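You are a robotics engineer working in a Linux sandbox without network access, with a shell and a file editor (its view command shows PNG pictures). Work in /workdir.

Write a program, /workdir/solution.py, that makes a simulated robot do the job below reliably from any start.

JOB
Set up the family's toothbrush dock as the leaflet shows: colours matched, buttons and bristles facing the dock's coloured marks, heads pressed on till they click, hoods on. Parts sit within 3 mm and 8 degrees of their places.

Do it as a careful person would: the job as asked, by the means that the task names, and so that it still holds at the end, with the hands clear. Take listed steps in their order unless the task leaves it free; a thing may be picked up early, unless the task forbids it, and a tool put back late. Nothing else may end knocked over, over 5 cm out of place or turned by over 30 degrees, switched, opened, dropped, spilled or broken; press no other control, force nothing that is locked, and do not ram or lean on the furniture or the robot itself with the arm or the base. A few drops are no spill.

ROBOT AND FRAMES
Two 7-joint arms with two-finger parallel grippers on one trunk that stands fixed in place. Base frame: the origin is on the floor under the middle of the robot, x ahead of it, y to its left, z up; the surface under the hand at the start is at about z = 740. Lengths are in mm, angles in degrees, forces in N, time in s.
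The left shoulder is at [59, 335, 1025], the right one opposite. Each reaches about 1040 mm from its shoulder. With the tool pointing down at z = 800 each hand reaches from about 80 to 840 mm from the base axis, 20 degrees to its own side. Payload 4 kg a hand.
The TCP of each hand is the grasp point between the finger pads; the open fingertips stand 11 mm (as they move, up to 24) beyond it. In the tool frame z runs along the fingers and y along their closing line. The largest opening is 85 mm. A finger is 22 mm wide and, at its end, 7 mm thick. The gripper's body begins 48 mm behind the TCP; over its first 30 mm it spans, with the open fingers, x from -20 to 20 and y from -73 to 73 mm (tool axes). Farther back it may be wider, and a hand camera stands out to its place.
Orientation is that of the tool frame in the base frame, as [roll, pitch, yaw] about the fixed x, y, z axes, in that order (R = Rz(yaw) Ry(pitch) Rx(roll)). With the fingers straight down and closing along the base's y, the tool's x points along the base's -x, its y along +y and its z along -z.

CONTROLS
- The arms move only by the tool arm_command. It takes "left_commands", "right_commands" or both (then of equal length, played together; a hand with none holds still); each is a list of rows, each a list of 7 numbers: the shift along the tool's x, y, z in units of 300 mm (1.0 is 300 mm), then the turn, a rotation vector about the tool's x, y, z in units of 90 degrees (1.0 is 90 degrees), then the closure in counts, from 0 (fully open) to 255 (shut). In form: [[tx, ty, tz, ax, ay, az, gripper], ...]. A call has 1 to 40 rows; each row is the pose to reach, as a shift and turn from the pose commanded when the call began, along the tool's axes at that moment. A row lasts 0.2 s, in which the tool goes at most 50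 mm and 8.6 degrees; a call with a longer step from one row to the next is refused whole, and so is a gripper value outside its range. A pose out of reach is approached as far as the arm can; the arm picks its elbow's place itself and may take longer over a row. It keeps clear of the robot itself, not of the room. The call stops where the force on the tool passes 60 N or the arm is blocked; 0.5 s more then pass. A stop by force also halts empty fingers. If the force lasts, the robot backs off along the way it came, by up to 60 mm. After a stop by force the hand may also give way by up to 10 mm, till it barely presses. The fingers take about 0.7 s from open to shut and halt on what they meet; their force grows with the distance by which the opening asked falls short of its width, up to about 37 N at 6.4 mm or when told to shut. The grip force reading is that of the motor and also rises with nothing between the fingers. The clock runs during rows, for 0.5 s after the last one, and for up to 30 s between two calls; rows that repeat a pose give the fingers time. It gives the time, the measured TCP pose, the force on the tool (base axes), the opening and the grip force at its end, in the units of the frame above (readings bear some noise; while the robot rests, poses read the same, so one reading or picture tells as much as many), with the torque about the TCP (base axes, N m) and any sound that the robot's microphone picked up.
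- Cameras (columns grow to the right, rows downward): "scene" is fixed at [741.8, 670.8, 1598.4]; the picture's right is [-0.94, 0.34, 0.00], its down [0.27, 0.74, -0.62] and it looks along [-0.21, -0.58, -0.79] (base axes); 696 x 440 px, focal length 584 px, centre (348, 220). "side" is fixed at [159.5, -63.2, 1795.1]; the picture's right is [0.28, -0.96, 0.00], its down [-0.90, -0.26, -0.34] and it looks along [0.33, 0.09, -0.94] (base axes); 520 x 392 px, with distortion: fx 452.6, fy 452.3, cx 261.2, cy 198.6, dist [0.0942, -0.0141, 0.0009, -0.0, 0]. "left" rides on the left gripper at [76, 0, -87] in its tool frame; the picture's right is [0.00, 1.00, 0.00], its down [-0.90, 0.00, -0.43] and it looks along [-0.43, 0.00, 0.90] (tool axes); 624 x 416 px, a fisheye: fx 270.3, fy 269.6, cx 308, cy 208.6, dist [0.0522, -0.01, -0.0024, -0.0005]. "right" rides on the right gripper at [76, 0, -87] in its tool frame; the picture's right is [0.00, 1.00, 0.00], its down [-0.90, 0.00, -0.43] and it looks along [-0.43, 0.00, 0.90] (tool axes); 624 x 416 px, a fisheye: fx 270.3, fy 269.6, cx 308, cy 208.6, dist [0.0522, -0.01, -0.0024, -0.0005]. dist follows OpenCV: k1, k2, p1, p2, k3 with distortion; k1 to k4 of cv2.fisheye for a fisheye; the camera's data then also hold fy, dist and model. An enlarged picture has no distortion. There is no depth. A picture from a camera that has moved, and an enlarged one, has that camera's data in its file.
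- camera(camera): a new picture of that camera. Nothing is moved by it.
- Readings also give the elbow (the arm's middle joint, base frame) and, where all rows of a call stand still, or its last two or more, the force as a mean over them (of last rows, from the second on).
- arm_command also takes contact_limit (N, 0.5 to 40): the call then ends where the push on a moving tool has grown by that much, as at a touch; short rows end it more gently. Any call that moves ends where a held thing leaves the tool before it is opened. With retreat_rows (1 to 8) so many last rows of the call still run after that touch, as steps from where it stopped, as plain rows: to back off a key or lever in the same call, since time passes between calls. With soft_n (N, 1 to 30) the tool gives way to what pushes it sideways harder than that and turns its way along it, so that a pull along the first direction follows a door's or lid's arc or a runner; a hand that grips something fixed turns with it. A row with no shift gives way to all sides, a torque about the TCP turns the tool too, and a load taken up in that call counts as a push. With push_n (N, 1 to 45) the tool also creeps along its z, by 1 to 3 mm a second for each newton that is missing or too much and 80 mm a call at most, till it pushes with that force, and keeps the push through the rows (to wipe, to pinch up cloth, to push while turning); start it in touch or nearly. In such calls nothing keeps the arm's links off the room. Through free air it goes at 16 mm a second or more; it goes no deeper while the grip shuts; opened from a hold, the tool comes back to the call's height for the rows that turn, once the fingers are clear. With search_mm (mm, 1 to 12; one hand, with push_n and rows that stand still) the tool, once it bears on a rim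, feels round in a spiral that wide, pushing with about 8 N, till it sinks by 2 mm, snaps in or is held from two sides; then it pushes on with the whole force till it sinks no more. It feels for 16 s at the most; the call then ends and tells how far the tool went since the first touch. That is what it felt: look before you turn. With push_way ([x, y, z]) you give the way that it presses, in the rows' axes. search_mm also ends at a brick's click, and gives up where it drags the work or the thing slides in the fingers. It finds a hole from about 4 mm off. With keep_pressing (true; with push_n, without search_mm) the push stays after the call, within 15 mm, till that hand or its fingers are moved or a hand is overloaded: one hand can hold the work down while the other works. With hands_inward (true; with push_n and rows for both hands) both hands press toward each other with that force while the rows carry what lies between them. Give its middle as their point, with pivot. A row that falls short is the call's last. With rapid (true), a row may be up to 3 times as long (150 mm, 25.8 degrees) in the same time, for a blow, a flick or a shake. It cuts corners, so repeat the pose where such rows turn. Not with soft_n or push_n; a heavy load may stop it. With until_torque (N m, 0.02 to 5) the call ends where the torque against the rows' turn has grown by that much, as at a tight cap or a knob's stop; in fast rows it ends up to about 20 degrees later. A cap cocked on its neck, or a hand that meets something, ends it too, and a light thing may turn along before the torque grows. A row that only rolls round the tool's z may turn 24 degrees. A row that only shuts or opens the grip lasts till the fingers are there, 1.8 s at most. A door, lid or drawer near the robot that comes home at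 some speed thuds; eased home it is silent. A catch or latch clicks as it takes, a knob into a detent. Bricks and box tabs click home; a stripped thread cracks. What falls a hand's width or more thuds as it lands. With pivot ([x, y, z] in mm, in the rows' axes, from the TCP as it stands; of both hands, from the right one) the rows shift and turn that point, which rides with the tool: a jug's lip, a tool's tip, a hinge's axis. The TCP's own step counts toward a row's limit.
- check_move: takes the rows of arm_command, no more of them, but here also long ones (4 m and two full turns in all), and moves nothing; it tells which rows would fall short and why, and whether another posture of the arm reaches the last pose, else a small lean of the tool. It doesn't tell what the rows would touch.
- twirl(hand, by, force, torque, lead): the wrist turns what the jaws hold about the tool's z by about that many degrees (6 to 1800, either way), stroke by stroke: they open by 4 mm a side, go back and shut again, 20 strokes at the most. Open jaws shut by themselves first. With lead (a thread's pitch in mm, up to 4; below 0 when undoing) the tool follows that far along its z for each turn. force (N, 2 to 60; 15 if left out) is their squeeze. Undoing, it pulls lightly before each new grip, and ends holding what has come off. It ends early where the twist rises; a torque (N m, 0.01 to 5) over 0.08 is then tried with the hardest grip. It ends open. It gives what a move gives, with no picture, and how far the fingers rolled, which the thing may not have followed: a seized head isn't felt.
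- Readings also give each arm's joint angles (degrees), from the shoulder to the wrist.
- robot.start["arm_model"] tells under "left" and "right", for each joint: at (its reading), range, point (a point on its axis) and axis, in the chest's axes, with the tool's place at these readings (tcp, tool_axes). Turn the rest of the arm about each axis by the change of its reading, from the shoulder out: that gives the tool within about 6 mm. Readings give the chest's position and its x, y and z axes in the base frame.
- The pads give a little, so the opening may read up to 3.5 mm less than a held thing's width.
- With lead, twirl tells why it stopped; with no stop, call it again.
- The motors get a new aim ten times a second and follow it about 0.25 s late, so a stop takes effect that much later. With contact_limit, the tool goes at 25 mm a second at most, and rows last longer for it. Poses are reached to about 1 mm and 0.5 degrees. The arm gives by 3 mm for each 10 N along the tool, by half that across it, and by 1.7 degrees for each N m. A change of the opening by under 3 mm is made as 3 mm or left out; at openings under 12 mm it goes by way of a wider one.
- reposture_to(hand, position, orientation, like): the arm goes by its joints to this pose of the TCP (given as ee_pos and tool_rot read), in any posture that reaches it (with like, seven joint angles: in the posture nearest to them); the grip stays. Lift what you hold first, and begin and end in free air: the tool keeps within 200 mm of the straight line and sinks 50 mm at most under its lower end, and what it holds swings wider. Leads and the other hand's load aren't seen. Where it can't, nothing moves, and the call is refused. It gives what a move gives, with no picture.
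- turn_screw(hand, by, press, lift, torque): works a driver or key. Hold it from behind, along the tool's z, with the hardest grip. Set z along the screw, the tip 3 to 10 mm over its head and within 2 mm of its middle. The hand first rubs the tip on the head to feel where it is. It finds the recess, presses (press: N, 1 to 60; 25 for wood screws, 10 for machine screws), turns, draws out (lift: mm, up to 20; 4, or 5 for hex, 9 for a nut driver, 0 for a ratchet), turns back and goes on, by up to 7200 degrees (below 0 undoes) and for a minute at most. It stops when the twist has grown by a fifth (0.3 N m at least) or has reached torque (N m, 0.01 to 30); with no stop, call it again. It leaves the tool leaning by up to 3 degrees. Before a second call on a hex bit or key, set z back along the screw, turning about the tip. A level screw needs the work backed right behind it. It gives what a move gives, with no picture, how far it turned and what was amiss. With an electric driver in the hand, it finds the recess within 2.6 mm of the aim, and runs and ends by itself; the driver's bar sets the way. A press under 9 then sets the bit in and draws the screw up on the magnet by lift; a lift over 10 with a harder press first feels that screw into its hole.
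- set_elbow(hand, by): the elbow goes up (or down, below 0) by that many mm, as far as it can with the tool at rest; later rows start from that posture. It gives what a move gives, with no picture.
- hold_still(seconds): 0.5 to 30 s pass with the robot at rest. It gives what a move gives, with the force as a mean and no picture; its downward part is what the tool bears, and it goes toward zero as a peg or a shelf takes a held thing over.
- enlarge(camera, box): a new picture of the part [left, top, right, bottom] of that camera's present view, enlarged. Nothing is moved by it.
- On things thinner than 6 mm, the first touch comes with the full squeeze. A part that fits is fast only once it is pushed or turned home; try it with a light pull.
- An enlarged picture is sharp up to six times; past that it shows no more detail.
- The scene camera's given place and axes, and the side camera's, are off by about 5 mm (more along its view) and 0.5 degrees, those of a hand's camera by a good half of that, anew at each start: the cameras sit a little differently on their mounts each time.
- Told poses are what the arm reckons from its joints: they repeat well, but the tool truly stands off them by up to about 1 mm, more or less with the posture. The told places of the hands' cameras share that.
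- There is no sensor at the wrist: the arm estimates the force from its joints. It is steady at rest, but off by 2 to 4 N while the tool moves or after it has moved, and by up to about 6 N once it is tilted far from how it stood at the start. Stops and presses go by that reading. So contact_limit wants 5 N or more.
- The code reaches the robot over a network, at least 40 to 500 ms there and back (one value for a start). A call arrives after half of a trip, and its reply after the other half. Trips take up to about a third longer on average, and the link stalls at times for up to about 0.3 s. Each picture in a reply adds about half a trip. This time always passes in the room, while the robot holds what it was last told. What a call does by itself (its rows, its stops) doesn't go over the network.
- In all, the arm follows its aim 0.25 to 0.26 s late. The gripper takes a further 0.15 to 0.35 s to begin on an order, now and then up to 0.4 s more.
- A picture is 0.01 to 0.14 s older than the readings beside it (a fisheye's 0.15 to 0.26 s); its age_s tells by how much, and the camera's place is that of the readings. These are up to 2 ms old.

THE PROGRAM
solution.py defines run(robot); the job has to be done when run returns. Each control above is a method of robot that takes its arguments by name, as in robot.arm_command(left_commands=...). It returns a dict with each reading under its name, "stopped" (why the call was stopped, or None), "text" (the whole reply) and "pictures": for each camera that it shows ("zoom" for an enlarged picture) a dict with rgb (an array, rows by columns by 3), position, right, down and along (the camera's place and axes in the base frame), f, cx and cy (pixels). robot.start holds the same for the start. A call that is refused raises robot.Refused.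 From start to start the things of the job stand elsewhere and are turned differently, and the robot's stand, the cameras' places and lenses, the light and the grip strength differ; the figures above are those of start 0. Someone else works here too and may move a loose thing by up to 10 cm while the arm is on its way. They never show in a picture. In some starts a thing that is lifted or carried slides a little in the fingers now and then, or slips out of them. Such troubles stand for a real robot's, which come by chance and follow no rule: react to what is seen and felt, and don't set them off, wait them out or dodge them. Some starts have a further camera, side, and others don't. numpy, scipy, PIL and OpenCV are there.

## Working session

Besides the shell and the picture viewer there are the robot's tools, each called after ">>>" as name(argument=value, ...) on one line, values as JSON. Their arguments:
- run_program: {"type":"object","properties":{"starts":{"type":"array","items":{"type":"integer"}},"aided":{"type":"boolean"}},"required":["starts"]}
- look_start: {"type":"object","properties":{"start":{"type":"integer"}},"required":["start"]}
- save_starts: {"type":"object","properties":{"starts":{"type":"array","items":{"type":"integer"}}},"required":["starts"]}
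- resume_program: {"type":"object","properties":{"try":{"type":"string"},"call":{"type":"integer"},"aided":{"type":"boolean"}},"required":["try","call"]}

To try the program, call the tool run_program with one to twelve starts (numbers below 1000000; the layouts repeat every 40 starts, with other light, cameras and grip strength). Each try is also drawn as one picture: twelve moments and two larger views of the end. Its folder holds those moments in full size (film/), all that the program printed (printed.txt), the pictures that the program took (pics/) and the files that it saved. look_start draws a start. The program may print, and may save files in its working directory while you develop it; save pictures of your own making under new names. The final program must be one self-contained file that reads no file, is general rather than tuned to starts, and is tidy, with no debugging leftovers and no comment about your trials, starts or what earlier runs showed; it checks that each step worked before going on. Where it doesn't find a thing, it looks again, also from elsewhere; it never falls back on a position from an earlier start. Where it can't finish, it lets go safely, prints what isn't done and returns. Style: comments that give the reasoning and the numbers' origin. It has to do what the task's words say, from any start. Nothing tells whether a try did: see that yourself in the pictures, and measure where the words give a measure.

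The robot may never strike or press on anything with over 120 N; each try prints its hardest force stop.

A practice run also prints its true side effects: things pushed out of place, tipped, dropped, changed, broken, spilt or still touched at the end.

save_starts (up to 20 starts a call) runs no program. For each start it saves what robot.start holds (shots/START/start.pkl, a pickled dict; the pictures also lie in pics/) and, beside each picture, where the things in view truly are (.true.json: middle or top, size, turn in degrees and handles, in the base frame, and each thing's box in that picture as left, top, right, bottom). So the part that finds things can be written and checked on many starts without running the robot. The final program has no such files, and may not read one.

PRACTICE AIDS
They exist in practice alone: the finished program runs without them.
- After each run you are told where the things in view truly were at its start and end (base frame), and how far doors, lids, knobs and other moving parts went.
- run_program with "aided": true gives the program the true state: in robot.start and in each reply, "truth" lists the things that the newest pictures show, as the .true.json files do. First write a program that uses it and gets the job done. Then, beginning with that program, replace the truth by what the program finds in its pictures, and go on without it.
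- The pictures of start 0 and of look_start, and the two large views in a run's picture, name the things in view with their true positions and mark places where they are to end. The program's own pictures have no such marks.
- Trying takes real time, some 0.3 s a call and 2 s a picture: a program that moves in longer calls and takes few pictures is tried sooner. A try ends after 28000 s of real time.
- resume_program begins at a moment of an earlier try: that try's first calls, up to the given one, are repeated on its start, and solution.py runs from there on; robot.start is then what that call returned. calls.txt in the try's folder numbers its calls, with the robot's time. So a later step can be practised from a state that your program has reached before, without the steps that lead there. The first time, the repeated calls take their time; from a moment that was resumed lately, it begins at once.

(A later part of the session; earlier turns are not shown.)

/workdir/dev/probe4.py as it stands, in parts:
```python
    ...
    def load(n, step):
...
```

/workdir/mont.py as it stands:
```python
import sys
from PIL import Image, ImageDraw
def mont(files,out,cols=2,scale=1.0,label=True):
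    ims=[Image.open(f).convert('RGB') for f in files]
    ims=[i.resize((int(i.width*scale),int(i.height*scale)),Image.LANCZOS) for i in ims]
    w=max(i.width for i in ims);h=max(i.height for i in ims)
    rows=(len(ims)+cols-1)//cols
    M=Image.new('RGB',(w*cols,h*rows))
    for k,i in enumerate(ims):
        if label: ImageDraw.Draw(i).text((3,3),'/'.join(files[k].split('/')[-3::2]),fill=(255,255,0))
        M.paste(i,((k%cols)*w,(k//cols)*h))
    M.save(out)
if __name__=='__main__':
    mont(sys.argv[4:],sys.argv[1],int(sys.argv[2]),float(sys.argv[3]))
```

>>> run_program(starts=[2504,2548,2582,2616,2647,2682,2723,2769,2814,2858,2906,2954])

```text
start 2504: the program ran to its end; ended at 1291 s after 691 calls; force stops 0; side effects: none; picture: runs/058_start2504/film.png
truly, at the start (base frame, mm): toothbrush dock middle [562.0, 146.0, 757.0], turned -113.0 degrees; rinsing beaker middle [581.0, -179.0, 780.0], turned 64.0 degrees; teal toothbrush handle middle [527.0, 479.0, 825.0], turned -31.0 degrees; teal collar ring middle [382.0, 116.0, 744.0], turned 115.0 degrees; bristle hood middle [385.0, 246.0, 754.0], turned -67.0 degrees; pink toothbrush handle middle [474.0, 489.0, 825.0], turned -101.0 degrees; pink collar ring middle [399.0, 304.0, 744.0], turned -121.0 degrees; bristle hood middle [421.0, 77.0, 754.0], turned 7.0 degrees; yellow toothbrush handle middle [568.0, 400.0, 825.0], turned -6.0 degrees; yellow collar ring middle [580.0, 440.0, 744.0], turned 0.0 degrees; bristle hood middle [327.0, 59.0, 754.0], turned 66.0 degrees; red toothbrush handle middle [472.0, 383.0, 825.0], turned -119.0 degrees; red collar ring middle [621.0, 438.0, 744.0], turned 54.0 degrees; bristle hood middle [519.0, -342.0, 754.0], turned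 36.0 degrees; toothbrush head middle [493.0, -108.0, 793.0], turned -116.0 degrees; toothbrush head middle [471.0, -153.0, 793.0], turned -116.0 degrees
truly, at the end (base frame, mm): toothbrush dock middle [562.0, 146.0, 757.0], turned -113.0 degrees; rinsing beaker middle [518.0, 37.0, 802.0], turned -49.0 degrees; teal toothbrush handle middle [615.0, 271.0, 833.0], turned -112.0 degrees; teal collar ring middle [615.0, 271.0, 893.0], turned 137.0 degrees; bristle hood middle [564.0, 162.0, 961.0], turned 68.0 degrees; pink toothbrush handle middle [592.0, 215.0, 833.0], turned -112.0 degrees; pink collar ring middle [592.0, 215.0, 893.0], turned -129.0 degrees; bristle hood middle [611.0, 272.0, 961.0], turned 67.0 degrees; yellow toothbrush handle middle [568.0, 160.0, 833.0], turned -113.0 degrees; yellow collar ring middle [568.0, 160.0, 893.0], turned -84.0 degrees; bristle hood middle [587.0, 216.0, 961.0], turned 67.0 degrees; red toothbrush handle middle [546.0, 104.0, 833.0], turned -113.0 degrees; red collar ring middle [546.0, 105.0, 893.0], turned -51.0 degrees; bristle hood middle [541.0, 107.0, 961.0], turned 67.0 degrees; toothbrush head middle [589.0, 216.0, 935.0], turned -112.0 degrees; toothbrush head middle [612.0, 272.0, 935.0], turned -113.0 degrees
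Setback: the head slipped out of the fingers.
The dock is set up.

start 2548: the program ran to its end; ended at 1205 s after 689 calls; force stops 0; side effects: none; picture: runs/058_start2548/film.png
truly, at the start (base frame, mm): toothbrush dock middle [640.0, 130.0, 757.0], turned 176.0 degrees; rinsing beaker middle [655.0, 18.0, 780.0], turned 73.0 degrees; teal toothbrush handle middle [765.0, 327.0, 825.0], turned -82.0 degrees; teal collar ring middle [817.0, 295.0, 744.0], turned 129.0 degrees; bristle hood middle [584.0, -3.0, 754.0], turned -155.0 degrees; pink toothbrush handle middle [540.0, 313.0, 825.0], turned -103.0 degrees; pink collar ring middle [460.0, -152.0, 744.0], turned 93.0 degrees; bristle hood middle [824.0, -50.0, 754.0], turned 76.0 degrees; yellow toothbrush handle middle [646.0, 264.0, 825.0], turned -65.0 degrees; yellow collar ring middle [638.0, 416.0, 744.0], turned 122.0 degrees; bristle hood middle [748.0, 46.0, 754.0], turned -131.0 degrees; red toothbrush handle middle [707.0, 356.0, 825.0], turned -114.0 degrees; red collar ring middle [497.0, -51.0, 744.0], turned -112.0 degrees; bristle hood middle [563.0, -131.0, 754.0], turned -113.0 degrees; toothbrush head middle [697.0, -85.0, 793.0], turned -95.0 degrees; toothbrush head middle [693.0, -134.0, 793.0], turned -95.0 degrees
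truly, at the end (base frame, mm): toothbrush dock middle [640.0, 130.0, 757.0], turned 176.0 degrees; rinsing beaker middle [522.0, 138.0, 802.0], turned 85.0 degrees; teal toothbrush handle middle [775.0, 120.0, 833.0], turned 176.0 degrees; teal collar ring middle [775.0, 120.0, 893.0], turned 41.0 degrees; bristle hood middle [775.0, 125.0, 961.0], turned 177.0 degrees; pink toothbrush handle middle [715.0, 125.0, 833.0], turned 176.0 degrees; pink collar ring middle [715.0, 125.0, 893.0], turned -179.0 degrees; bristle hood middle [656.0, 133.0, 961.0], turned 176.0 degrees; yellow toothbrush handle middle [656.0, 129.0, 833.0], turned 175.0 degrees; yellow collar ring middle [656.0, 129.0, 893.0], turned 27.0 degrees; bristle hood middle [596.0, 138.0, 961.0], turned 175.0 degrees; red toothbrush handle middle [596.0, 133.0, 833.0], turned 176.0 degrees; red collar ring middle [596.0, 133.0, 893.0], turned 125.0 degrees; bristle hood middle [716.0, 129.0, 961.0], turned -6.0 degrees; toothbrush head middle [775.0, 123.0, 935.0], turned 177.0 degrees; toothbrush head middle [715.0, 127.0, 935.0], turned 176.0 degrees
Setback: the teal collar ring isn't where it was.
Setback: the head slipped out of the fingers.
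The dock is set up.

start 2582: the program ran to its end; ended at 1479 s after 706 calls; force stops 0; side effects: none; picture: runs/058_start2582/film.png
truly, at the start (base frame, mm): toothbrush dock middle [622.0, 122.0, 757.0], turned 174.0 degrees; rinsing beaker middle [464.0, -85.0, 780.0], turned 165.0 degrees; teal toothbrush handle middle [597.0, 338.0, 825.0], turned -51.0 degrees; teal collar ring middle [511.0, 277.0, 744.0], turned 103.0 degrees; bristle hood middle [690.0, -185.0, 754.0], turned 93.0 degrees; pink toothbrush handle middle [663.0, 393.0, 825.0], turned -163.0 degrees; pink collar ring middle [787.0, -21.0, 744.0], turned -120.0 degrees; bristle hood middle [426.0, -213.0, 754.0], turned 172.0 degrees; yellow toothbrush handle middle [791.0, 273.0, 825.0], turned -19.0 degrees; yellow collar ring middle [824.0, 348.0, 744.0], turned 67.0 degrees; bristle hood middle [606.0, 9.0, 754.0], turned -149.0 degrees; red toothbrush handle middle [518.0, 359.0, 825.0], turned -71.0 degrees; red collar ring middle [666.0, 314.0, 744.0], turned 14.0 degrees; bristle hood middle [635.0, -48.0, 754.0], turned -63.0 degrees; toothbrush head middle [548.0, -147.0, 793.0], turned -83.0 degrees; toothbrush head middle [554.0, -196.0, 793.0], turned -83.0 degrees
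truly, at the end (base frame, mm): toothbrush dock middle [622.0, 122.0, 757.0], turned 174.0 degrees; rinsing beaker middle [505.0, 135.0, 802.0], turned -125.0 degrees; teal toothbrush handle middle [757.0, 107.0, 833.0], turned 172.0 degrees; teal collar ring middle [757.0, 108.0, 893.0], turned 158.0 degrees; bristle hood middle [639.0, 125.0, 961.0], turned -7.0 degrees; pink toothbrush handle middle [697.0, 114.0, 833.0], turned 174.0 degrees; pink collar ring middle [697.0, 114.0, 893.0], turned -142.0 degrees; bristle hood middle [578.0, 132.0, 961.0], turned 173.0 degrees; yellow toothbrush handle middle [638.0, 120.0, 833.0], turned 173.0 degrees; yellow collar ring middle [638.0, 120.0, 893.0], turned -14.0 degrees; bristle hood middle [757.0, 112.0, 961.0], turned 174.0 degrees; red toothbrush handle middle [577.0, 127.0, 833.0], turned 174.0 degrees; red collar ring middle [578.0, 127.0, 893.0], turned -113.0 degrees; bristle hood middle [698.0, 119.0, 961.0], turned -6.0 degrees; toothbrush head middle [697.0, 117.0, 935.0], turned 174.0 degrees; toothbrush head middle [638.0, 123.0, 935.0], turned 173.0 degrees
Setback: the beaker isn't where it was.
Setback: the pink collar ring slipped out of the fingers.
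The dock is set up.

start 2616: the program ran to its end; ended at 1167 s after 635 calls; force stops 0; side effects: none; picture: runs/058_start2616/film.png
truly, at the start (base frame, mm): toothbrush dock middle [540.0, 102.0, 757.0], turned -89.0 degrees; rinsing beaker middle [642.0, 149.0, 780.0], turned 134.0 degrees; teal toothbrush handle middle [678.0, 483.0, 825.0], turned -54.0 degrees; teal collar ring middle [389.0, 210.0, 744.0], turned -157.0 degrees; bristle hood middle [380.0, 363.0, 754.0], turned -94.0 degrees; pink toothbrush handle middle [358.0, 457.0, 825.0], turned -139.0 degrees; pink collar ring middle [405.0, 87.0, 744.0], turned 72.0 degrees; bristle hood middle [373.0, 169.0, 754.0], turned -98.0 degrees; yellow toothbrush handle middle [535.0, 425.0, 825.0], turned -39.0 degrees; yellow collar ring middle [424.0, 172.0, 744.0], turned 82.0 degrees; bristle hood middle [424.0, 42.0, 754.0], turned -155.0 degrees; red toothbrush handle middle [478.0, 428.0, 825.0], turned -106.0 degrees; red collar ring middle [575.0, 307.0, 744.0], turned -111.0 degrees; bristle hood middle [387.0, -343.0, 754.0], turned -86.0 degrees; toothbrush head middle [428.0, -70.0, 793.0], turned -116.0 degrees; toothbrush head middle [407.0, -115.0, 793.0], turned -116.0 degrees
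truly, at the end (base frame, mm): toothbrush dock middle [540.0, 102.0, 757.0], turned -89.0 degrees; rinsing beaker middle [542.0, -17.0, 802.0], turned 105.0 degrees; teal toothbrush handle middle [536.0, 236.0, 833.0], turned -89.0 degrees; teal collar ring middle [536.0, 236.0, 893.0], turned -140.0 degrees; bristle hood middle [534.0, 177.0, 961.0], turned -86.0 degrees; pink toothbrush handle middle [538.0, 177.0, 833.0], turned -89.0 degrees; pink collar ring middle [539.0, 177.0, 893.0], turned 74.0 degrees; bristle hood middle [535.0, 116.0, 961.0], turned 92.0 degrees; yellow toothbrush handle middle [539.0, 116.0, 833.0], turned -89.0 degrees; yellow collar ring middle [539.0, 117.0, 893.0], turned 8.0 degrees; bristle hood middle [537.0, 57.0, 961.0], turned 93.0 degrees; red toothbrush handle middle [541.0, 57.0, 833.0], turned -89.0 degrees; red collar ring middle [541.0, 56.0, 893.0], turned 159.0 degrees; bristle hood middle [531.0, 236.0, 961.0], turned -90.0 degrees; toothbrush head middle [538.0, 57.0, 935.0], turned -88.0 degrees; toothbrush head middle [536.0, 116.0, 935.0], turned -88.0 degrees
The dock is set up.

start 2647: the program ran to its end; ended at 1283 s after 730 calls; force stops 0; side effects: none; picture: runs/058_start2647/film.png
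truly, at the start (base frame, mm): toothbrush dock middle [794.0, -66.0, 757.0], turned -106.0 degrees; rinsing beaker middle [655.0, -57.0, 780.0], turned -161.0 degrees; teal toothbrush handle middle [817.0, 194.0, 825.0], turned -40.0 degrees; teal collar ring middle [598.0, 52.0, 744.0], turned 134.0 degrees; bristle hood middle [780.0, -270.0, 754.0], turned -146.0 degrees; pink toothbrush handle middle [606.0, 315.0, 825.0], turned -127.0 degrees; pink collar ring middle [692.0, 269.0, 744.0], turned 133.0 degrees; bristle hood middle [680.0, 114.0, 754.0], turned -156.0 degrees; yellow toothbrush handle middle [674.0, 164.0, 825.0], turned -70.0 degrees; yellow collar ring middle [729.0, 340.0, 744.0], turned 65.0 degrees; bristle hood middle [589.0, -376.0, 754.0], turned -70.0 degrees; red toothbrush handle middle [516.0, 136.0, 825.0], turned -87.0 degrees; red collar ring middle [574.0, -198.0, 744.0], turned 26.0 degrees; bristle hood middle [567.0, 156.0, 754.0], turned 152.0 degrees; toothbrush head middle [657.0, -310.0, 793.0], turned -94.0 degrees; toothbrush head middle [653.0, -360.0, 793.0], turned -94.0 degrees
truly, at the end (base frame, mm): toothbrush dock middle [794.0, -66.0, 757.0], turned -106.0 degrees; rinsing beaker middle [761.0, -179.0, 802.0], turned -162.0 degrees; teal toothbrush handle middle [831.0, 64.0, 833.0], turned -106.0 degrees; teal collar ring middle [830.0, 64.0, 893.0], turned -167.0 degrees; bristle hood middle [793.0, -51.0, 961.0], turned -104.0 degrees; pink toothbrush handle middle [814.0, 6.0, 833.0], turned -106.0 degrees; pink collar ring middle [814.0, 6.0, 893.0], turned 57.0 degrees; bristle hood middle [810.0, 7.0, 961.0], turned -105.0 degrees; yellow toothbrush handle middle [798.0, -52.0, 833.0], turned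 -106.0 degrees; yellow collar ring middle [798.0, -52.0, 893.0], turned -7.0 degrees; bristle hood middle [827.0, 65.0, 961.0], turned 74.0 degrees; red toothbrush handle middle [782.0, -109.0, 833.0], turned -106.0 degrees; red collar ring middle [782.0, -109.0, 893.0], turned 86.0 degrees; bristle hood middle [776.0, -107.0, 961.0], turned 73.0 degrees; toothbrush head middle [828.0, 65.0, 935.0], turned -106.0 degrees; toothbrush head middle [795.0, -51.0, 935.0], turned -105.0 degrees
Setback: the yellow collar ring slipped out of the fingers.
Setback: the head slipped out of the fingers.
The dock is set up.

start 2682: the program ran to its end; ended at 824 s after 402 calls; force stops 0; side effects: none; picture: runs/058_start2682/film.png
truly, at the start (base frame, mm): toothbrush dock middle [631.0, -14.0, 757.0], turned -83.0 degrees; rinsing beaker middle [637.0, -401.0, 780.0], turned -147.0 degrees; teal toothbrush handle middle [690.0, 324.0, 825.0], turned -105.0 degrees; teal collar ring middle [533.0, -85.0, 744.0], turned -49.0 degrees; bristle hood middle [535.0, 126.0, 754.0], turned -39.0 degrees; pink toothbrush handle middle [481.0, 346.0, 825.0], turned -126.0 degrees; pink collar ring middle [779.0, 119.0, 744.0], turned -23.0 degrees; bristle hood middle [490.0, -449.0, 754.0], turned -67.0 degrees; yellow toothbrush handle middle [759.0, 235.0, 825.0], turned -39.0 degrees; yellow collar ring middle [763.0, 69.0, 744.0], turned -87.0 degrees; bristle hood middle [546.0, -468.0, 754.0], turned 154.0 degrees; red toothbrush handle middle [547.0, 273.0, 825.0], turned -101.0 degrees; red collar ring middle [508.0, 202.0, 744.0], turned -111.0 degrees; bristle hood middle [498.0, -43.0, 754.0], turned -49.0 degrees; toothbrush head middle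 [507.0, -237.0, 793.0], turned -80.0 degrees; toothbrush head middle [516.0, -287.0, 793.0], turned -80.0 degrees
truly, at the end (base frame, mm): toothbrush dock middle [631.0, -14.0, 757.0], turned -83.0 degrees; rinsing beaker middle [644.0, -131.0, 802.0], turned 107.0 degrees; teal toothbrush handle middle [616.0, 120.0, 834.0], turned -86.0 degrees; teal collar ring middle [615.0, 121.0, 893.0], turned -132.0 degrees; bristle hood middle [535.0, 126.0, 754.0], turned -39.0 degrees; pink toothbrush handle middle [622.0, 60.0, 834.0], turned -83.0 degrees; pink collar ring middle [623.0, 61.0, 893.0], turned -91.0 degrees; bristle hood middle [490.0, -449.0, 754.0], turned -67.0 degrees; yellow toothbrush handle middle [629.0, 1.0, 834.0], turned -84.0 degrees; yellow collar ring middle [675.0, 86.0, 748.0], turned 82.0 degrees; bristle hood middle [546.0, -468.0, 754.0], turned 154.0 degrees; red toothbrush handle middle [637.0, -58.0, 834.0], turned -83.0 degrees; red collar ring middle [637.0, -58.0, 893.0], turned -75.0 degrees; bristle hood middle [498.0, -43.0, 754.0], turned -49.0 degrees; toothbrush head middle [507.0, -237.0, 793.0], turned -80.0 degrees; toothbrush head middle [516.0, -287.0, 793.0], turned -80.0 degrees
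Setback: the beaker slipped out of the fingers.
Setback: the yellow collar ring slipped out of the fingers.
Setback: the yellow collar ring is out of the fingers' reach.
Setback: the yellow collar ring is out of the fingers' reach.
Setback: the yellow collar ring is out of the fingers' reach.
Setback: the yellow collar ring is out of the fingers' reach.
Setback: the yellow collar ring is out of the fingers' reach.
Setback: the yellow collar ring is out of the fingers' reach.
Setback: the yellow collar ring is out of the fingers' reach.
Setback: the yellow collar ring is out of the fingers' reach.
Setback: the yellow collar ring is out of the fingers' reach.
Not done: yellow's collar ring, yellow's head, red's head, pink's head, teal's head, yellow's hood, red's hood, pink's hood, teal's hood.

start 2723: the program ran to its end; ended at 1131 s after 652 calls; force stops 0; side effects: none; picture: runs/058_start2723/film.png
truly, at the start (base frame, mm): toothbrush dock middle [643.0, -19.0, 757.0], turned -90.0 degrees; rinsing beaker middle [457.0, -244.0, 780.0], turned 151.0 degrees; teal toothbrush handle middle [736.0, 235.0, 825.0], turned -99.0 degrees; teal collar ring middle [532.0, 11.0, 744.0], turned 104.0 degrees; bristle hood middle [557.0, -158.0, 754.0], turned -77.0 degrees; pink toothbrush handle middle [478.0, 395.0, 825.0], turned -133.0 degrees; pink collar ring middle [791.0, 119.0, 744.0], turned -172.0 degrees; bristle hood middle [765.0, -71.0, 754.0], turned -66.0 degrees; yellow toothbrush handle middle [753.0, 297.0, 825.0], turned -70.0 degrees; yellow collar ring middle [572.0, 318.0, 744.0], turned 96.0 degrees; bristle hood middle [469.0, 113.0, 754.0], turned 159.0 degrees; red toothbrush handle middle [530.0, 227.0, 825.0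], turned -105.0 degrees; red collar ring middle [468.0, -20.0, 744.0], turned 121.0 degrees; bristle hood middle [560.0, 74.0, 754.0], turned 15.0 degrees; toothbrush head middle [597.0, -244.0, 793.0], turned -112.0 degrees; toothbrush head middle [578.0, -290.0, 793.0], turned -112.0 degrees
truly, at the end (base frame, mm): toothbrush dock middle [643.0, -19.0, 757.0], turned -90.0 degrees; rinsing beaker middle [643.0, -137.0, 802.0], turned 151.0 degrees; teal toothbrush handle middle [643.0, 116.0, 833.0], turned -89.0 degrees; teal collar ring middle [643.0, 115.0, 893.0], turned 8.0 degrees; bristle hood middle [637.0, -64.0, 961.0], turned -89.0 degrees; pink toothbrush handle middle [643.0, 55.0, 833.0], turned -90.0 degrees; pink collar ring middle [643.0, 55.0, 893.0], turned 130.0 degrees; bristle hood middle [639.0, 116.0, 961.0], turned -91.0 degrees; yellow toothbrush handle middle [643.0, -5.0, 833.0], turned -90.0 degrees; yellow collar ring middle [643.0, -4.0, 893.0], turned 61.0 degrees; bristle hood middle [639.0, 55.0, 961.0], turned -89.0 degrees; red toothbrush handle middle [643.0, -64.0, 833.0], turned -90.0 degrees; red collar ring middle [643.0, -64.0, 893.0], turned 30.0 degrees; bristle hood middle [638.0, -5.0, 961.0], turned 91.0 degrees; toothbrush head middle [640.0, 116.0, 935.0], turned -90.0 degrees; toothbrush head middle [640.0, -64.0, 935.0], turned -89.0 degrees
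Setback: the yellow collar ring slipped out of the fingers.
The dock is set up.

start 2769: the program ran to its end; ended at 1251 s after 653 calls; force stops 0; side effects: none; picture: runs/058_start2769/film.png
truly, at the start (base frame, mm): toothbrush dock middle [676.0, -58.0, 757.0], turned 90.0 degrees; rinsing beaker middle [629.0, -416.0, 780.0], turned 26.0 degrees; teal toothbrush handle middle [716.0, 202.0, 825.0], turned -47.0 degrees; teal collar ring middle [608.0, 101.0, 744.0], turned -18.0 degrees; bristle hood middle [390.0, -334.0, 754.0], turned -68.0 degrees; pink toothbrush handle middle [424.0, 281.0, 825.0], turned -105.0 degrees; pink collar ring middle [460.0, -248.0, 744.0], turned 42.0 degrees; bristle hood middle [549.0, -119.0, 754.0], turned -99.0 degrees; yellow toothbrush handle middle [556.0, 176.0, 825.0], turned -48.0 degrees; yellow collar ring middle [632.0, 391.0, 744.0], turned 166.0 degrees; bristle hood middle [430.0, -455.0, 754.0], turned -61.0 degrees; red toothbrush handle middle [483.0, 117.0, 825.0], turned -73.0 degrees; red collar ring middle [522.0, -65.0, 744.0], turned -173.0 degrees; bristle hood middle [523.0, -25.0, 754.0], turned -129.0 degrees; toothbrush head middle [542.0, -251.0, 793.0], turned -99.0 degrees; toothbrush head middle [535.0, -300.0, 793.0], turned -99.0 degrees
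truly, at the end (base frame, mm): toothbrush dock middle [676.0, -58.0, 757.0], turned 90.0 degrees; rinsing beaker middle [675.0, 60.0, 802.0], turned 10.0 degrees; teal toothbrush handle middle [677.0, -192.0, 833.0], turned 90.0 degrees; teal collar ring middle [677.0, -192.0, 893.0], turned -64.0 degrees; bristle hood middle [682.0, -193.0, 961.0], turned -88.0 degrees; pink toothbrush handle middle [677.0, -132.0, 833.0], turned 90.0 degrees; pink collar ring middle [677.0, -132.0, 893.0], turned -49.0 degrees; bristle hood middle [682.0, -73.0, 961.0], turned -89.0 degrees; yellow toothbrush handle middle [677.0, -73.0, 833.0], turned 90.0 degrees; yellow collar ring middle [677.0, -73.0, 893.0], turned 77.0 degrees; bristle hood middle [681.0, -132.0, 961.0], turned -89.0 degrees; red toothbrush handle middle [676.0, -13.0, 833.0], turned 90.0 degrees; red collar ring middle [676.0, -13.0, 893.0], turned 96.0 degrees; bristle hood middle [681.0, -13.0, 961.0], turned -90.0 degrees; toothbrush head middle [680.0, -192.0, 935.0], turned 91.0 degrees; toothbrush head middle [680.0, -132.0, 935.0], turned 91.0 degrees
The dock is set up.

start 2814: the program ran to its end; ended at 1342 s after 767 calls; force stops 0; side effects: none; picture: runs/058_start2814/film.png
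truly, at the start (base frame, mm): toothbrush dock middle [647.0, -23.0, 757.0], turned 18.0 degrees; rinsing beaker middle [551.0, -354.0, 780.0], turned 108.0 degrees; teal toothbrush handle middle [664.0, 261.0, 825.0], turned -46.0 degrees; teal collar ring middle [383.0, 121.0, 744.0], turned 81.0 degrees; bristle hood middle [306.0, -396.0, 754.0], turned -15.0 degrees; pink toothbrush handle middle [356.0, 246.0, 825.0], turned -158.0 degrees; pink collar ring middle [425.0, 2.0, 744.0], turned 103.0 degrees; bristle hood middle [545.0, -171.0, 754.0], turned -47.0 degrees; yellow toothbrush handle middle [674.0, 149.0, 825.0], turned -68.0 degrees; yellow collar ring middle [368.0, 13.0, 744.0], turned -78.0 degrees; bristle hood middle [616.0, -214.0, 754.0], turned -164.0 degrees; red toothbrush handle middle [532.0, 119.0, 825.0], turned -87.0 degrees; red collar ring middle [416.0, -213.0, 744.0], turned 115.0 degrees; bristle hood middle [571.0, -453.0, 754.0], turned -147.0 degrees; toothbrush head middle [419.0, -302.0, 793.0], turned -101.0 degrees; toothbrush head middle [409.0, -352.0, 793.0], turned -101.0 degrees
truly, at the end (base frame, mm): toothbrush dock middle [647.0, -23.0, 757.0], turned 18.0 degrees; rinsing beaker middle [760.0, 13.0, 802.0], turned -145.0 degrees; teal toothbrush handle middle [519.0, -64.0, 833.0], turned 18.0 degrees; teal collar ring middle [519.0, -64.0, 893.0], turned 99.0 degrees; bristle hood middle [521.0, -69.0, 961.0], turned 18.0 degrees; pink toothbrush handle middle [576.0, -46.0, 833.0], turned 17.0 degrees; pink collar ring middle [575.0, -46.0, 893.0], turned 119.0 degrees; bristle hood middle [577.0, -50.0, 961.0], turned 19.0 degrees; yellow toothbrush handle middle [633.0, -28.0, 833.0], turned 17.0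 degrees; yellow collar ring middle [633.0, -28.0, 893.0], turned 179.0 degrees; bristle hood middle [635.0, -32.0, 961.0], turned -164.0 degrees; red toothbrush handle middle [690.0, -9.0, 833.0], turned 18.0 degrees; red collar ring middle [690.0, -8.0, 893.0], turned -153.0 degrees; bristle hood middle [691.0, -14.0, 961.0], turned -163.0 degrees; toothbrush head middle [576.0, -48.0, 935.0], turned 17.0 degrees; toothbrush head middle [634.0, -30.0, 935.0], turned 16.0 degrees
Setback: the pink collar ring isn't where it was.
The dock is set up.

start 2858: the program ran to its end; ended at 1112 s after 651 calls; force stops 0; side effects: none; picture: runs/058_start2858/film.png
truly, at the start (base frame, mm): toothbrush dock middle [704.0, 45.0, 757.0], turned 91.0 degrees; rinsing beaker middle [708.0, -301.0, 780.0], turned 171.0 degrees; teal toothbrush handle middle [631.0, 399.0, 825.0], turned -86.0 degrees; teal collar ring middle [485.0, 351.0, 744.0], turned 122.0 degrees; bristle hood middle [618.0, -193.0, 754.0], turned 28.0 degrees; pink toothbrush handle middle [578.0, 401.0, 825.0], turned -139.0 degrees; pink collar ring middle [610.0, 324.0, 744.0], turned -178.0 degrees; bristle hood middle [528.0, 161.0, 754.0], turned 124.0 degrees; yellow toothbrush handle middle [680.0, 310.0, 825.0], turned -27.0 degrees; yellow collar ring middle [751.0, 468.0, 744.0], turned -13.0 degrees; bristle hood middle [474.0, -119.0, 754.0], turned 45.0 degrees; red toothbrush handle middle [616.0, 245.0, 825.0], turned -135.0 degrees; red collar ring middle [545.0, 10.0, 744.0], turned -138.0 degrees; bristle hood middle [561.0, 62.0, 754.0], turned 64.0 degrees; toothbrush head middle [469.0, -188.0, 793.0], turned -77.0 degrees; toothbrush head middle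 [481.0, -236.0, 793.0], turned -77.0 degrees
truly, at the end (base frame, mm): toothbrush dock middle [704.0, 45.0, 757.0], turned 91.0 degrees; rinsing beaker middle [701.0, 163.0, 802.0], turned 158.0 degrees; teal toothbrush handle middle [708.0, -90.0, 833.0], turned 92.0 degrees; teal collar ring middle [708.0, -90.0, 893.0], turned 18.0 degrees; bristle hood middle [711.0, -30.0, 961.0], turned 92.0 degrees; pink toothbrush handle middle [706.0, -30.0, 833.0], turned 92.0 degrees; pink collar ring middle [706.0, -31.0, 893.0], turned 93.0 degrees; bristle hood middle [707.0, 89.0, 961.0], turned 91.0 degrees; yellow toothbrush handle middle [705.0, 30.0, 833.0], turned 91.0 degrees; yellow collar ring middle [705.0, 30.0, 893.0], turned -87.0 degrees; bristle hood middle [713.0, -90.0, 961.0], turned 93.0 degrees; red toothbrush handle middle [703.0, 90.0, 833.0], turned 92.0 degrees; red collar ring middle [703.0, 89.0, 893.0], turned 147.0 degrees; bristle hood middle [710.0, 30.0, 961.0], turned 92.0 degrees; toothbrush head middle [706.0, 90.0, 935.0], turned 90.0 degrees; toothbrush head middle [711.0, -90.0, 935.0], turned 92.0 degrees
The dock is set up.

start 2906: the program ran to its end; ended at 1241 s after 618 calls; force stops 0; side effects: none; picture: runs/058_start2906/film.png
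truly, at the start (base frame, mm): toothbrush dock middle [577.0, -42.0, 757.0], turned -97.0 degrees; rinsing beaker middle [602.0, -350.0, 780.0], turned -119.0 degrees; teal toothbrush handle middle [659.0, 280.0, 825.0], turned -84.0 degrees; teal collar ring middle [449.0, 65.0, 744.0], turned 70.0 degrees; bristle hood middle [460.0, -142.0, 754.0], turned -168.0 degrees; pink toothbrush handle middle [588.0, 316.0, 825.0], turned -116.0 degrees; pink collar ring middle [727.0, 180.0, 744.0], turned 110.0 degrees; bristle hood middle [388.0, -426.0, 754.0], turned -24.0 degrees; yellow toothbrush handle middle [567.0, 239.0, 825.0], turned -58.0 degrees; yellow collar ring middle [622.0, 214.0, 744.0], turned -10.0 degrees; bristle hood middle [409.0, -190.0, 754.0], turned 18.0 degrees; red toothbrush handle middle [410.0, 171.0, 825.0], turned -85.0 degrees; red collar ring middle [488.0, 83.0, 744.0], turned 121.0 degrees; bristle hood middle [385.0, 33.0, 754.0], turned 138.0 degrees; toothbrush head middle [454.0, -281.0, 793.0], turned -73.0 degrees; toothbrush head middle [469.0, -329.0, 793.0], turned -73.0 degrees
truly, at the end (base frame, mm): toothbrush dock middle [577.0, -42.0, 757.0], turned -97.0 degrees; rinsing beaker middle [562.0, -159.0, 802.0], turned 144.0 degrees; teal toothbrush handle middle [594.0, 92.0, 833.0], turned -97.0 degrees; teal collar ring middle [595.0, 92.0, 893.0], turned -28.0 degrees; bristle hood middle [575.0, -26.0, 961.0], turned -97.0 degrees; pink toothbrush handle middle [587.0, 32.0, 833.0], turned -95.0 degrees; pink collar ring middle [587.0, 32.0, 893.0], turned 12.0 degrees; bristle hood middle [567.0, -86.0, 961.0], turned 82.0 degrees; yellow toothbrush handle middle [580.0, -27.0, 833.0], turned -97.0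 degrees; yellow collar ring middle [579.0, -27.0, 893.0], turned -107.0 degrees; bristle hood middle [590.0, 93.0, 961.0], turned -97.0 degrees; red toothbrush handle middle [572.0, -88.0, 833.0], turned -97.0 degrees; red collar ring middle [572.0, -88.0, 893.0], turned 23.0 degrees; bristle hood middle [583.0, 33.0, 961.0], turned 84.0 degrees; toothbrush head middle [592.0, 92.0, 935.0], turned -97.0 degrees; toothbrush head middle [569.0, -87.0, 935.0], turned -98.0 degrees
The dock is set up.

start 2954: the program ran to its end; ended at 1267 s after 634 calls; force stops 0; side effects: none; picture: runs/058_start2954/film.png
truly, at the start (base frame, mm): toothbrush dock middle [582.0, -65.0, 757.0], turned 83.0 degrees; rinsing beaker middle [549.0, -365.0, 780.0], turned 33.0 degrees; teal toothbrush handle middle [536.0, 305.0, 825.0], turned -53.0 degrees; teal collar ring middle [451.0, -21.0, 744.0], turned -41.0 degrees; bristle hood middle [386.0, -49.0, 754.0], turned 27.0 degrees; pink toothbrush handle middle [468.0, 316.0, 825.0], turned -91.0 degrees; pink collar ring middle [428.0, 126.0, 744.0], turned -16.0 degrees; bristle hood middle [365.0, -502.0, 754.0], turned 55.0 degrees; yellow toothbrush handle middle [526.0, 194.0, 825.0], turned -41.0 degrees; yellow collar ring middle [380.0, 308.0, 744.0], turned 133.0 degrees; bristle hood middle [628.0, -473.0, 754.0], turned -164.0 degrees; red toothbrush handle middle [347.0, 128.0, 825.0], turned -123.0 degrees; red collar ring middle [476.0, 95.0, 744.0], turned -9.0 degrees; bristle hood middle [410.0, -141.0, 754.0], turned 131.0 degrees; toothbrush head middle [389.0, -225.0, 793.0], turned -64.0 degrees; toothbrush head middle [411.0, -270.0, 793.0], turned -64.0 degrees
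truly, at the end (base frame, mm): toothbrush dock middle [582.0, -65.0, 757.0], turned 83.0 degrees; rinsing beaker middle [598.0, 53.0, 802.0], turned -49.0 degrees; teal toothbrush handle middle [566.0, -199.0, 833.0], turned 82.0 degrees; teal collar ring middle [566.0, -199.0, 893.0], turned 129.0 degrees; bristle hood middle [585.0, -80.0, 961.0], turned -99.0 degrees; pink toothbrush handle middle [573.0, -139.0, 833.0], turned 83.0 degrees; pink collar ring middle [573.0, -139.0, 893.0], turned 170.0 degrees; bristle hood middle [571.0, -199.0, 961.0], turned -97.0 degrees; yellow toothbrush handle middle [581.0, -79.0, 833.0], turned 83.0 degrees; yellow collar ring middle [581.0, -79.0, 893.0], turned -38.0 degrees; bristle hood middle [593.0, -20.0, 961.0], turned -98.0 degrees; red toothbrush handle middle [588.0, -20.0, 833.0], turned 82.0 degrees; red collar ring middle [588.0, -20.0, 893.0], turned 75.0 degrees; bristle hood middle [578.0, -140.0, 961.0], turned -98.0 degrees; toothbrush head middle [569.0, -199.0, 935.0], turned 82.0 degrees; toothbrush head middle [576.0, -139.0, 935.0], turned 82.0 degrees
The dock is set up.
```

```bash
cd /workdir && md5sum solution.py bak/solution_058.py; ls runs/058_start2682/pics | grep png | tail -22 | tr '\n' ' '; tail -32 runs/058_start2682/calls.txt | tr '\n' ';'; pgrep -af meminfo
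```

```text
a6caf69d285f6e3ca9419c7b35522393  solution.py
a6caf69d285f6e3ca9419c7b35522393  bak/solution_058.py
359_right.png 362_zoom.png 367_zoom.png 370_zoom.png 374_zoom.png 377_zoom.png 383_zoom.png 385_zoom.png 386_zoom.png 395_zoom.png 399_zoom.png 402_zoom.png 408_zoom.png 410_zoom.png 411_zoom.png 420_zoom.png 426_zoom.png 429_zoom.png 435_zoom.png 437_zoom.png 438_zoom.png 448_zoom.png 371 752.8 s arm_command;372 753.4 s check_move;373 756.5 s arm_command;374 756.8 s enlarge;375 758.2 s check_move;376 758.6 s check_move;377 766.0 s arm_command;378 767.8 s arm_command;379 768.1 s enlarge;380 770.9 s arm_command;381 773.1 s arm_command;382 773.4 s enlarge;383 776.1 s arm_command;384 777.3 s arm_command;385 777.7 s check_move;386 786.5 s arm_command;387 788.3 s arm_command;388 788.6 s enlarge;389 791.4 s arm_command;390 791.8 s enlarge;391 792.2 s enlarge;392 795.4 s arm_command;393 796.8 s arm_command;394 800.7 s arm_command;395 802.1 s arm_command;396 804.1 s arm_command;397 805.9 s arm_command;398 806.5 s check_move;399 810.3 s arm_command;400 810.6 s enlarge;401 823.0 s arm_command;402 824.1 s set_elbow;
```

View /workdir/runs/058_start2682/film.png

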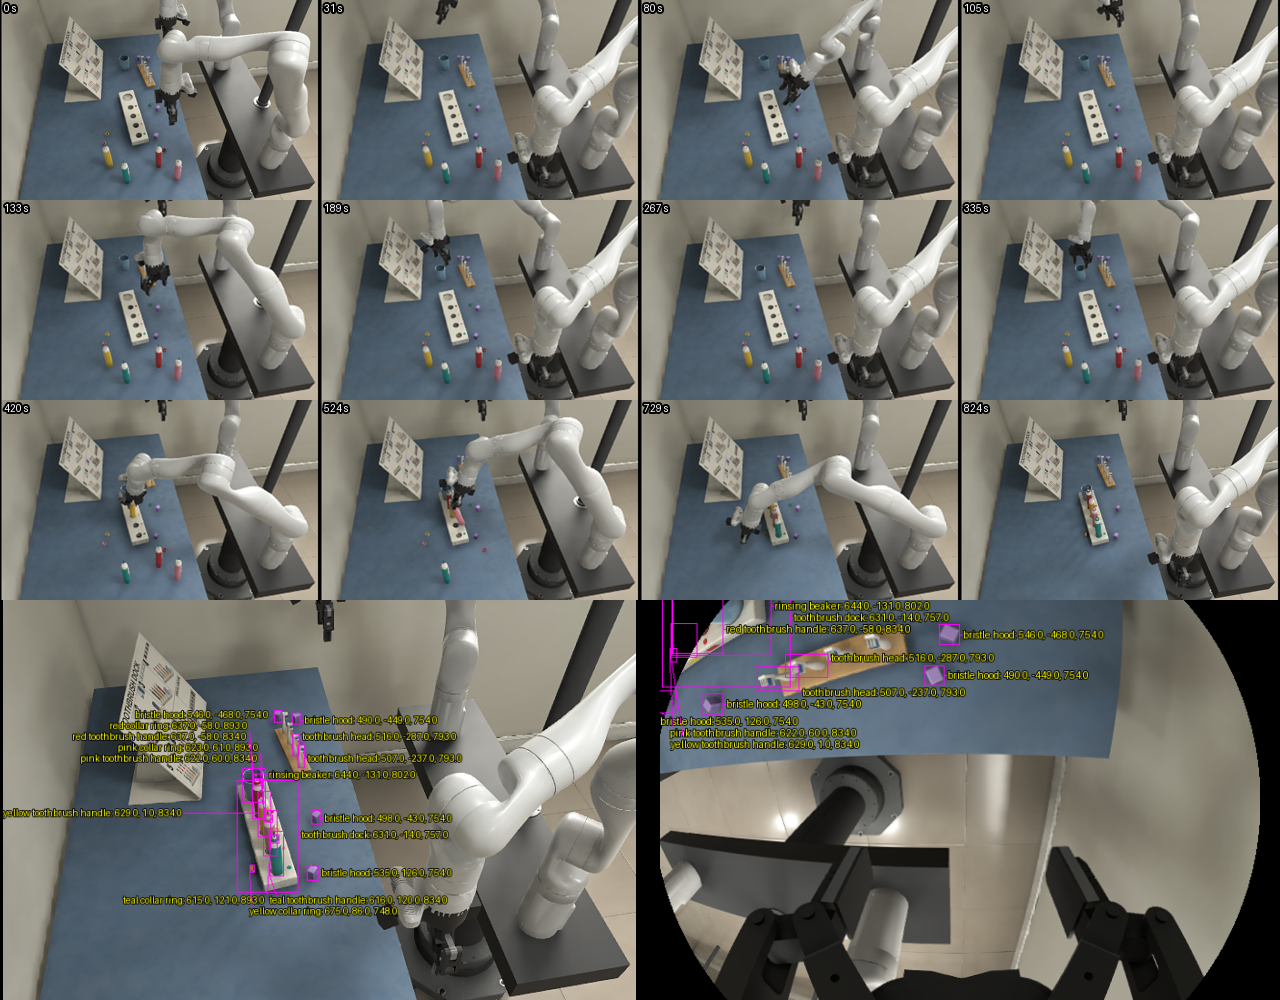

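```bash
cd /workdir && python3 - <<'EOF'
import glob,json
import numpy as np
fs=sorted(glob.glob('/workdir/runs/058_start2682/pics/*.json'),key=lambda f:int(f.split('/')[-1].split('_')[0]))
for f in fs:
    n=int(f.split('/')[-1].split('_')[0])
    if 325<n<378:
        d=json.load(open(f)); print(f.split('/')[-1], np.round(d['position']), np.round(d['along'],2), round(d['f']))
EOF
P=runs/058_start2682/pics; python3 mont.py dev/m2682.png 4 0.5 $P/362_zoom.png $P/367_zoom.png $P/370_zoom.png $P/374_zoom.png
```

```text
334_zoom.json [ 474.  166. 1068.] [ 0.04 -0.06 -1.  ] 761
337_zoom.json [ 468.  103. 1119.] [ 0.04 -0.07 -1.  ] 1045
341_zoom.json [800.  58. 921.] [-0.1   0.02 -1.  ] 2049
344_zoom.json [801.  58. 878.] [-0.09  0.03 -1.  ] 2000
352_left.json [ 622.   52. 1040.] [ 0.04 -0.07 -1.  ] 270
355_left.json [ 787.  148. 1040.] [ 0.06 -0.06 -1.  ] 270
359_right.json [ 787.  -44. 1041.] [ 0.06  0.06 -1.  ] 270
362_zoom.json [564.  86. 960.] [ 0.08  0.   -1.  ] 1638
367_zoom.json [728. 181. 961.] [-0.16  0.09 -0.98] 1495
370_zoom.json [ 729.   50. 1010.] [-0.16  0.09 -0.98] 2068
374_zoom.json [507. 163. 921.] [ 0.    0.09 -1.  ] 2049
377_zoom.json [509. 163. 878.] [-0.   0.1 -1. ] 2000
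```

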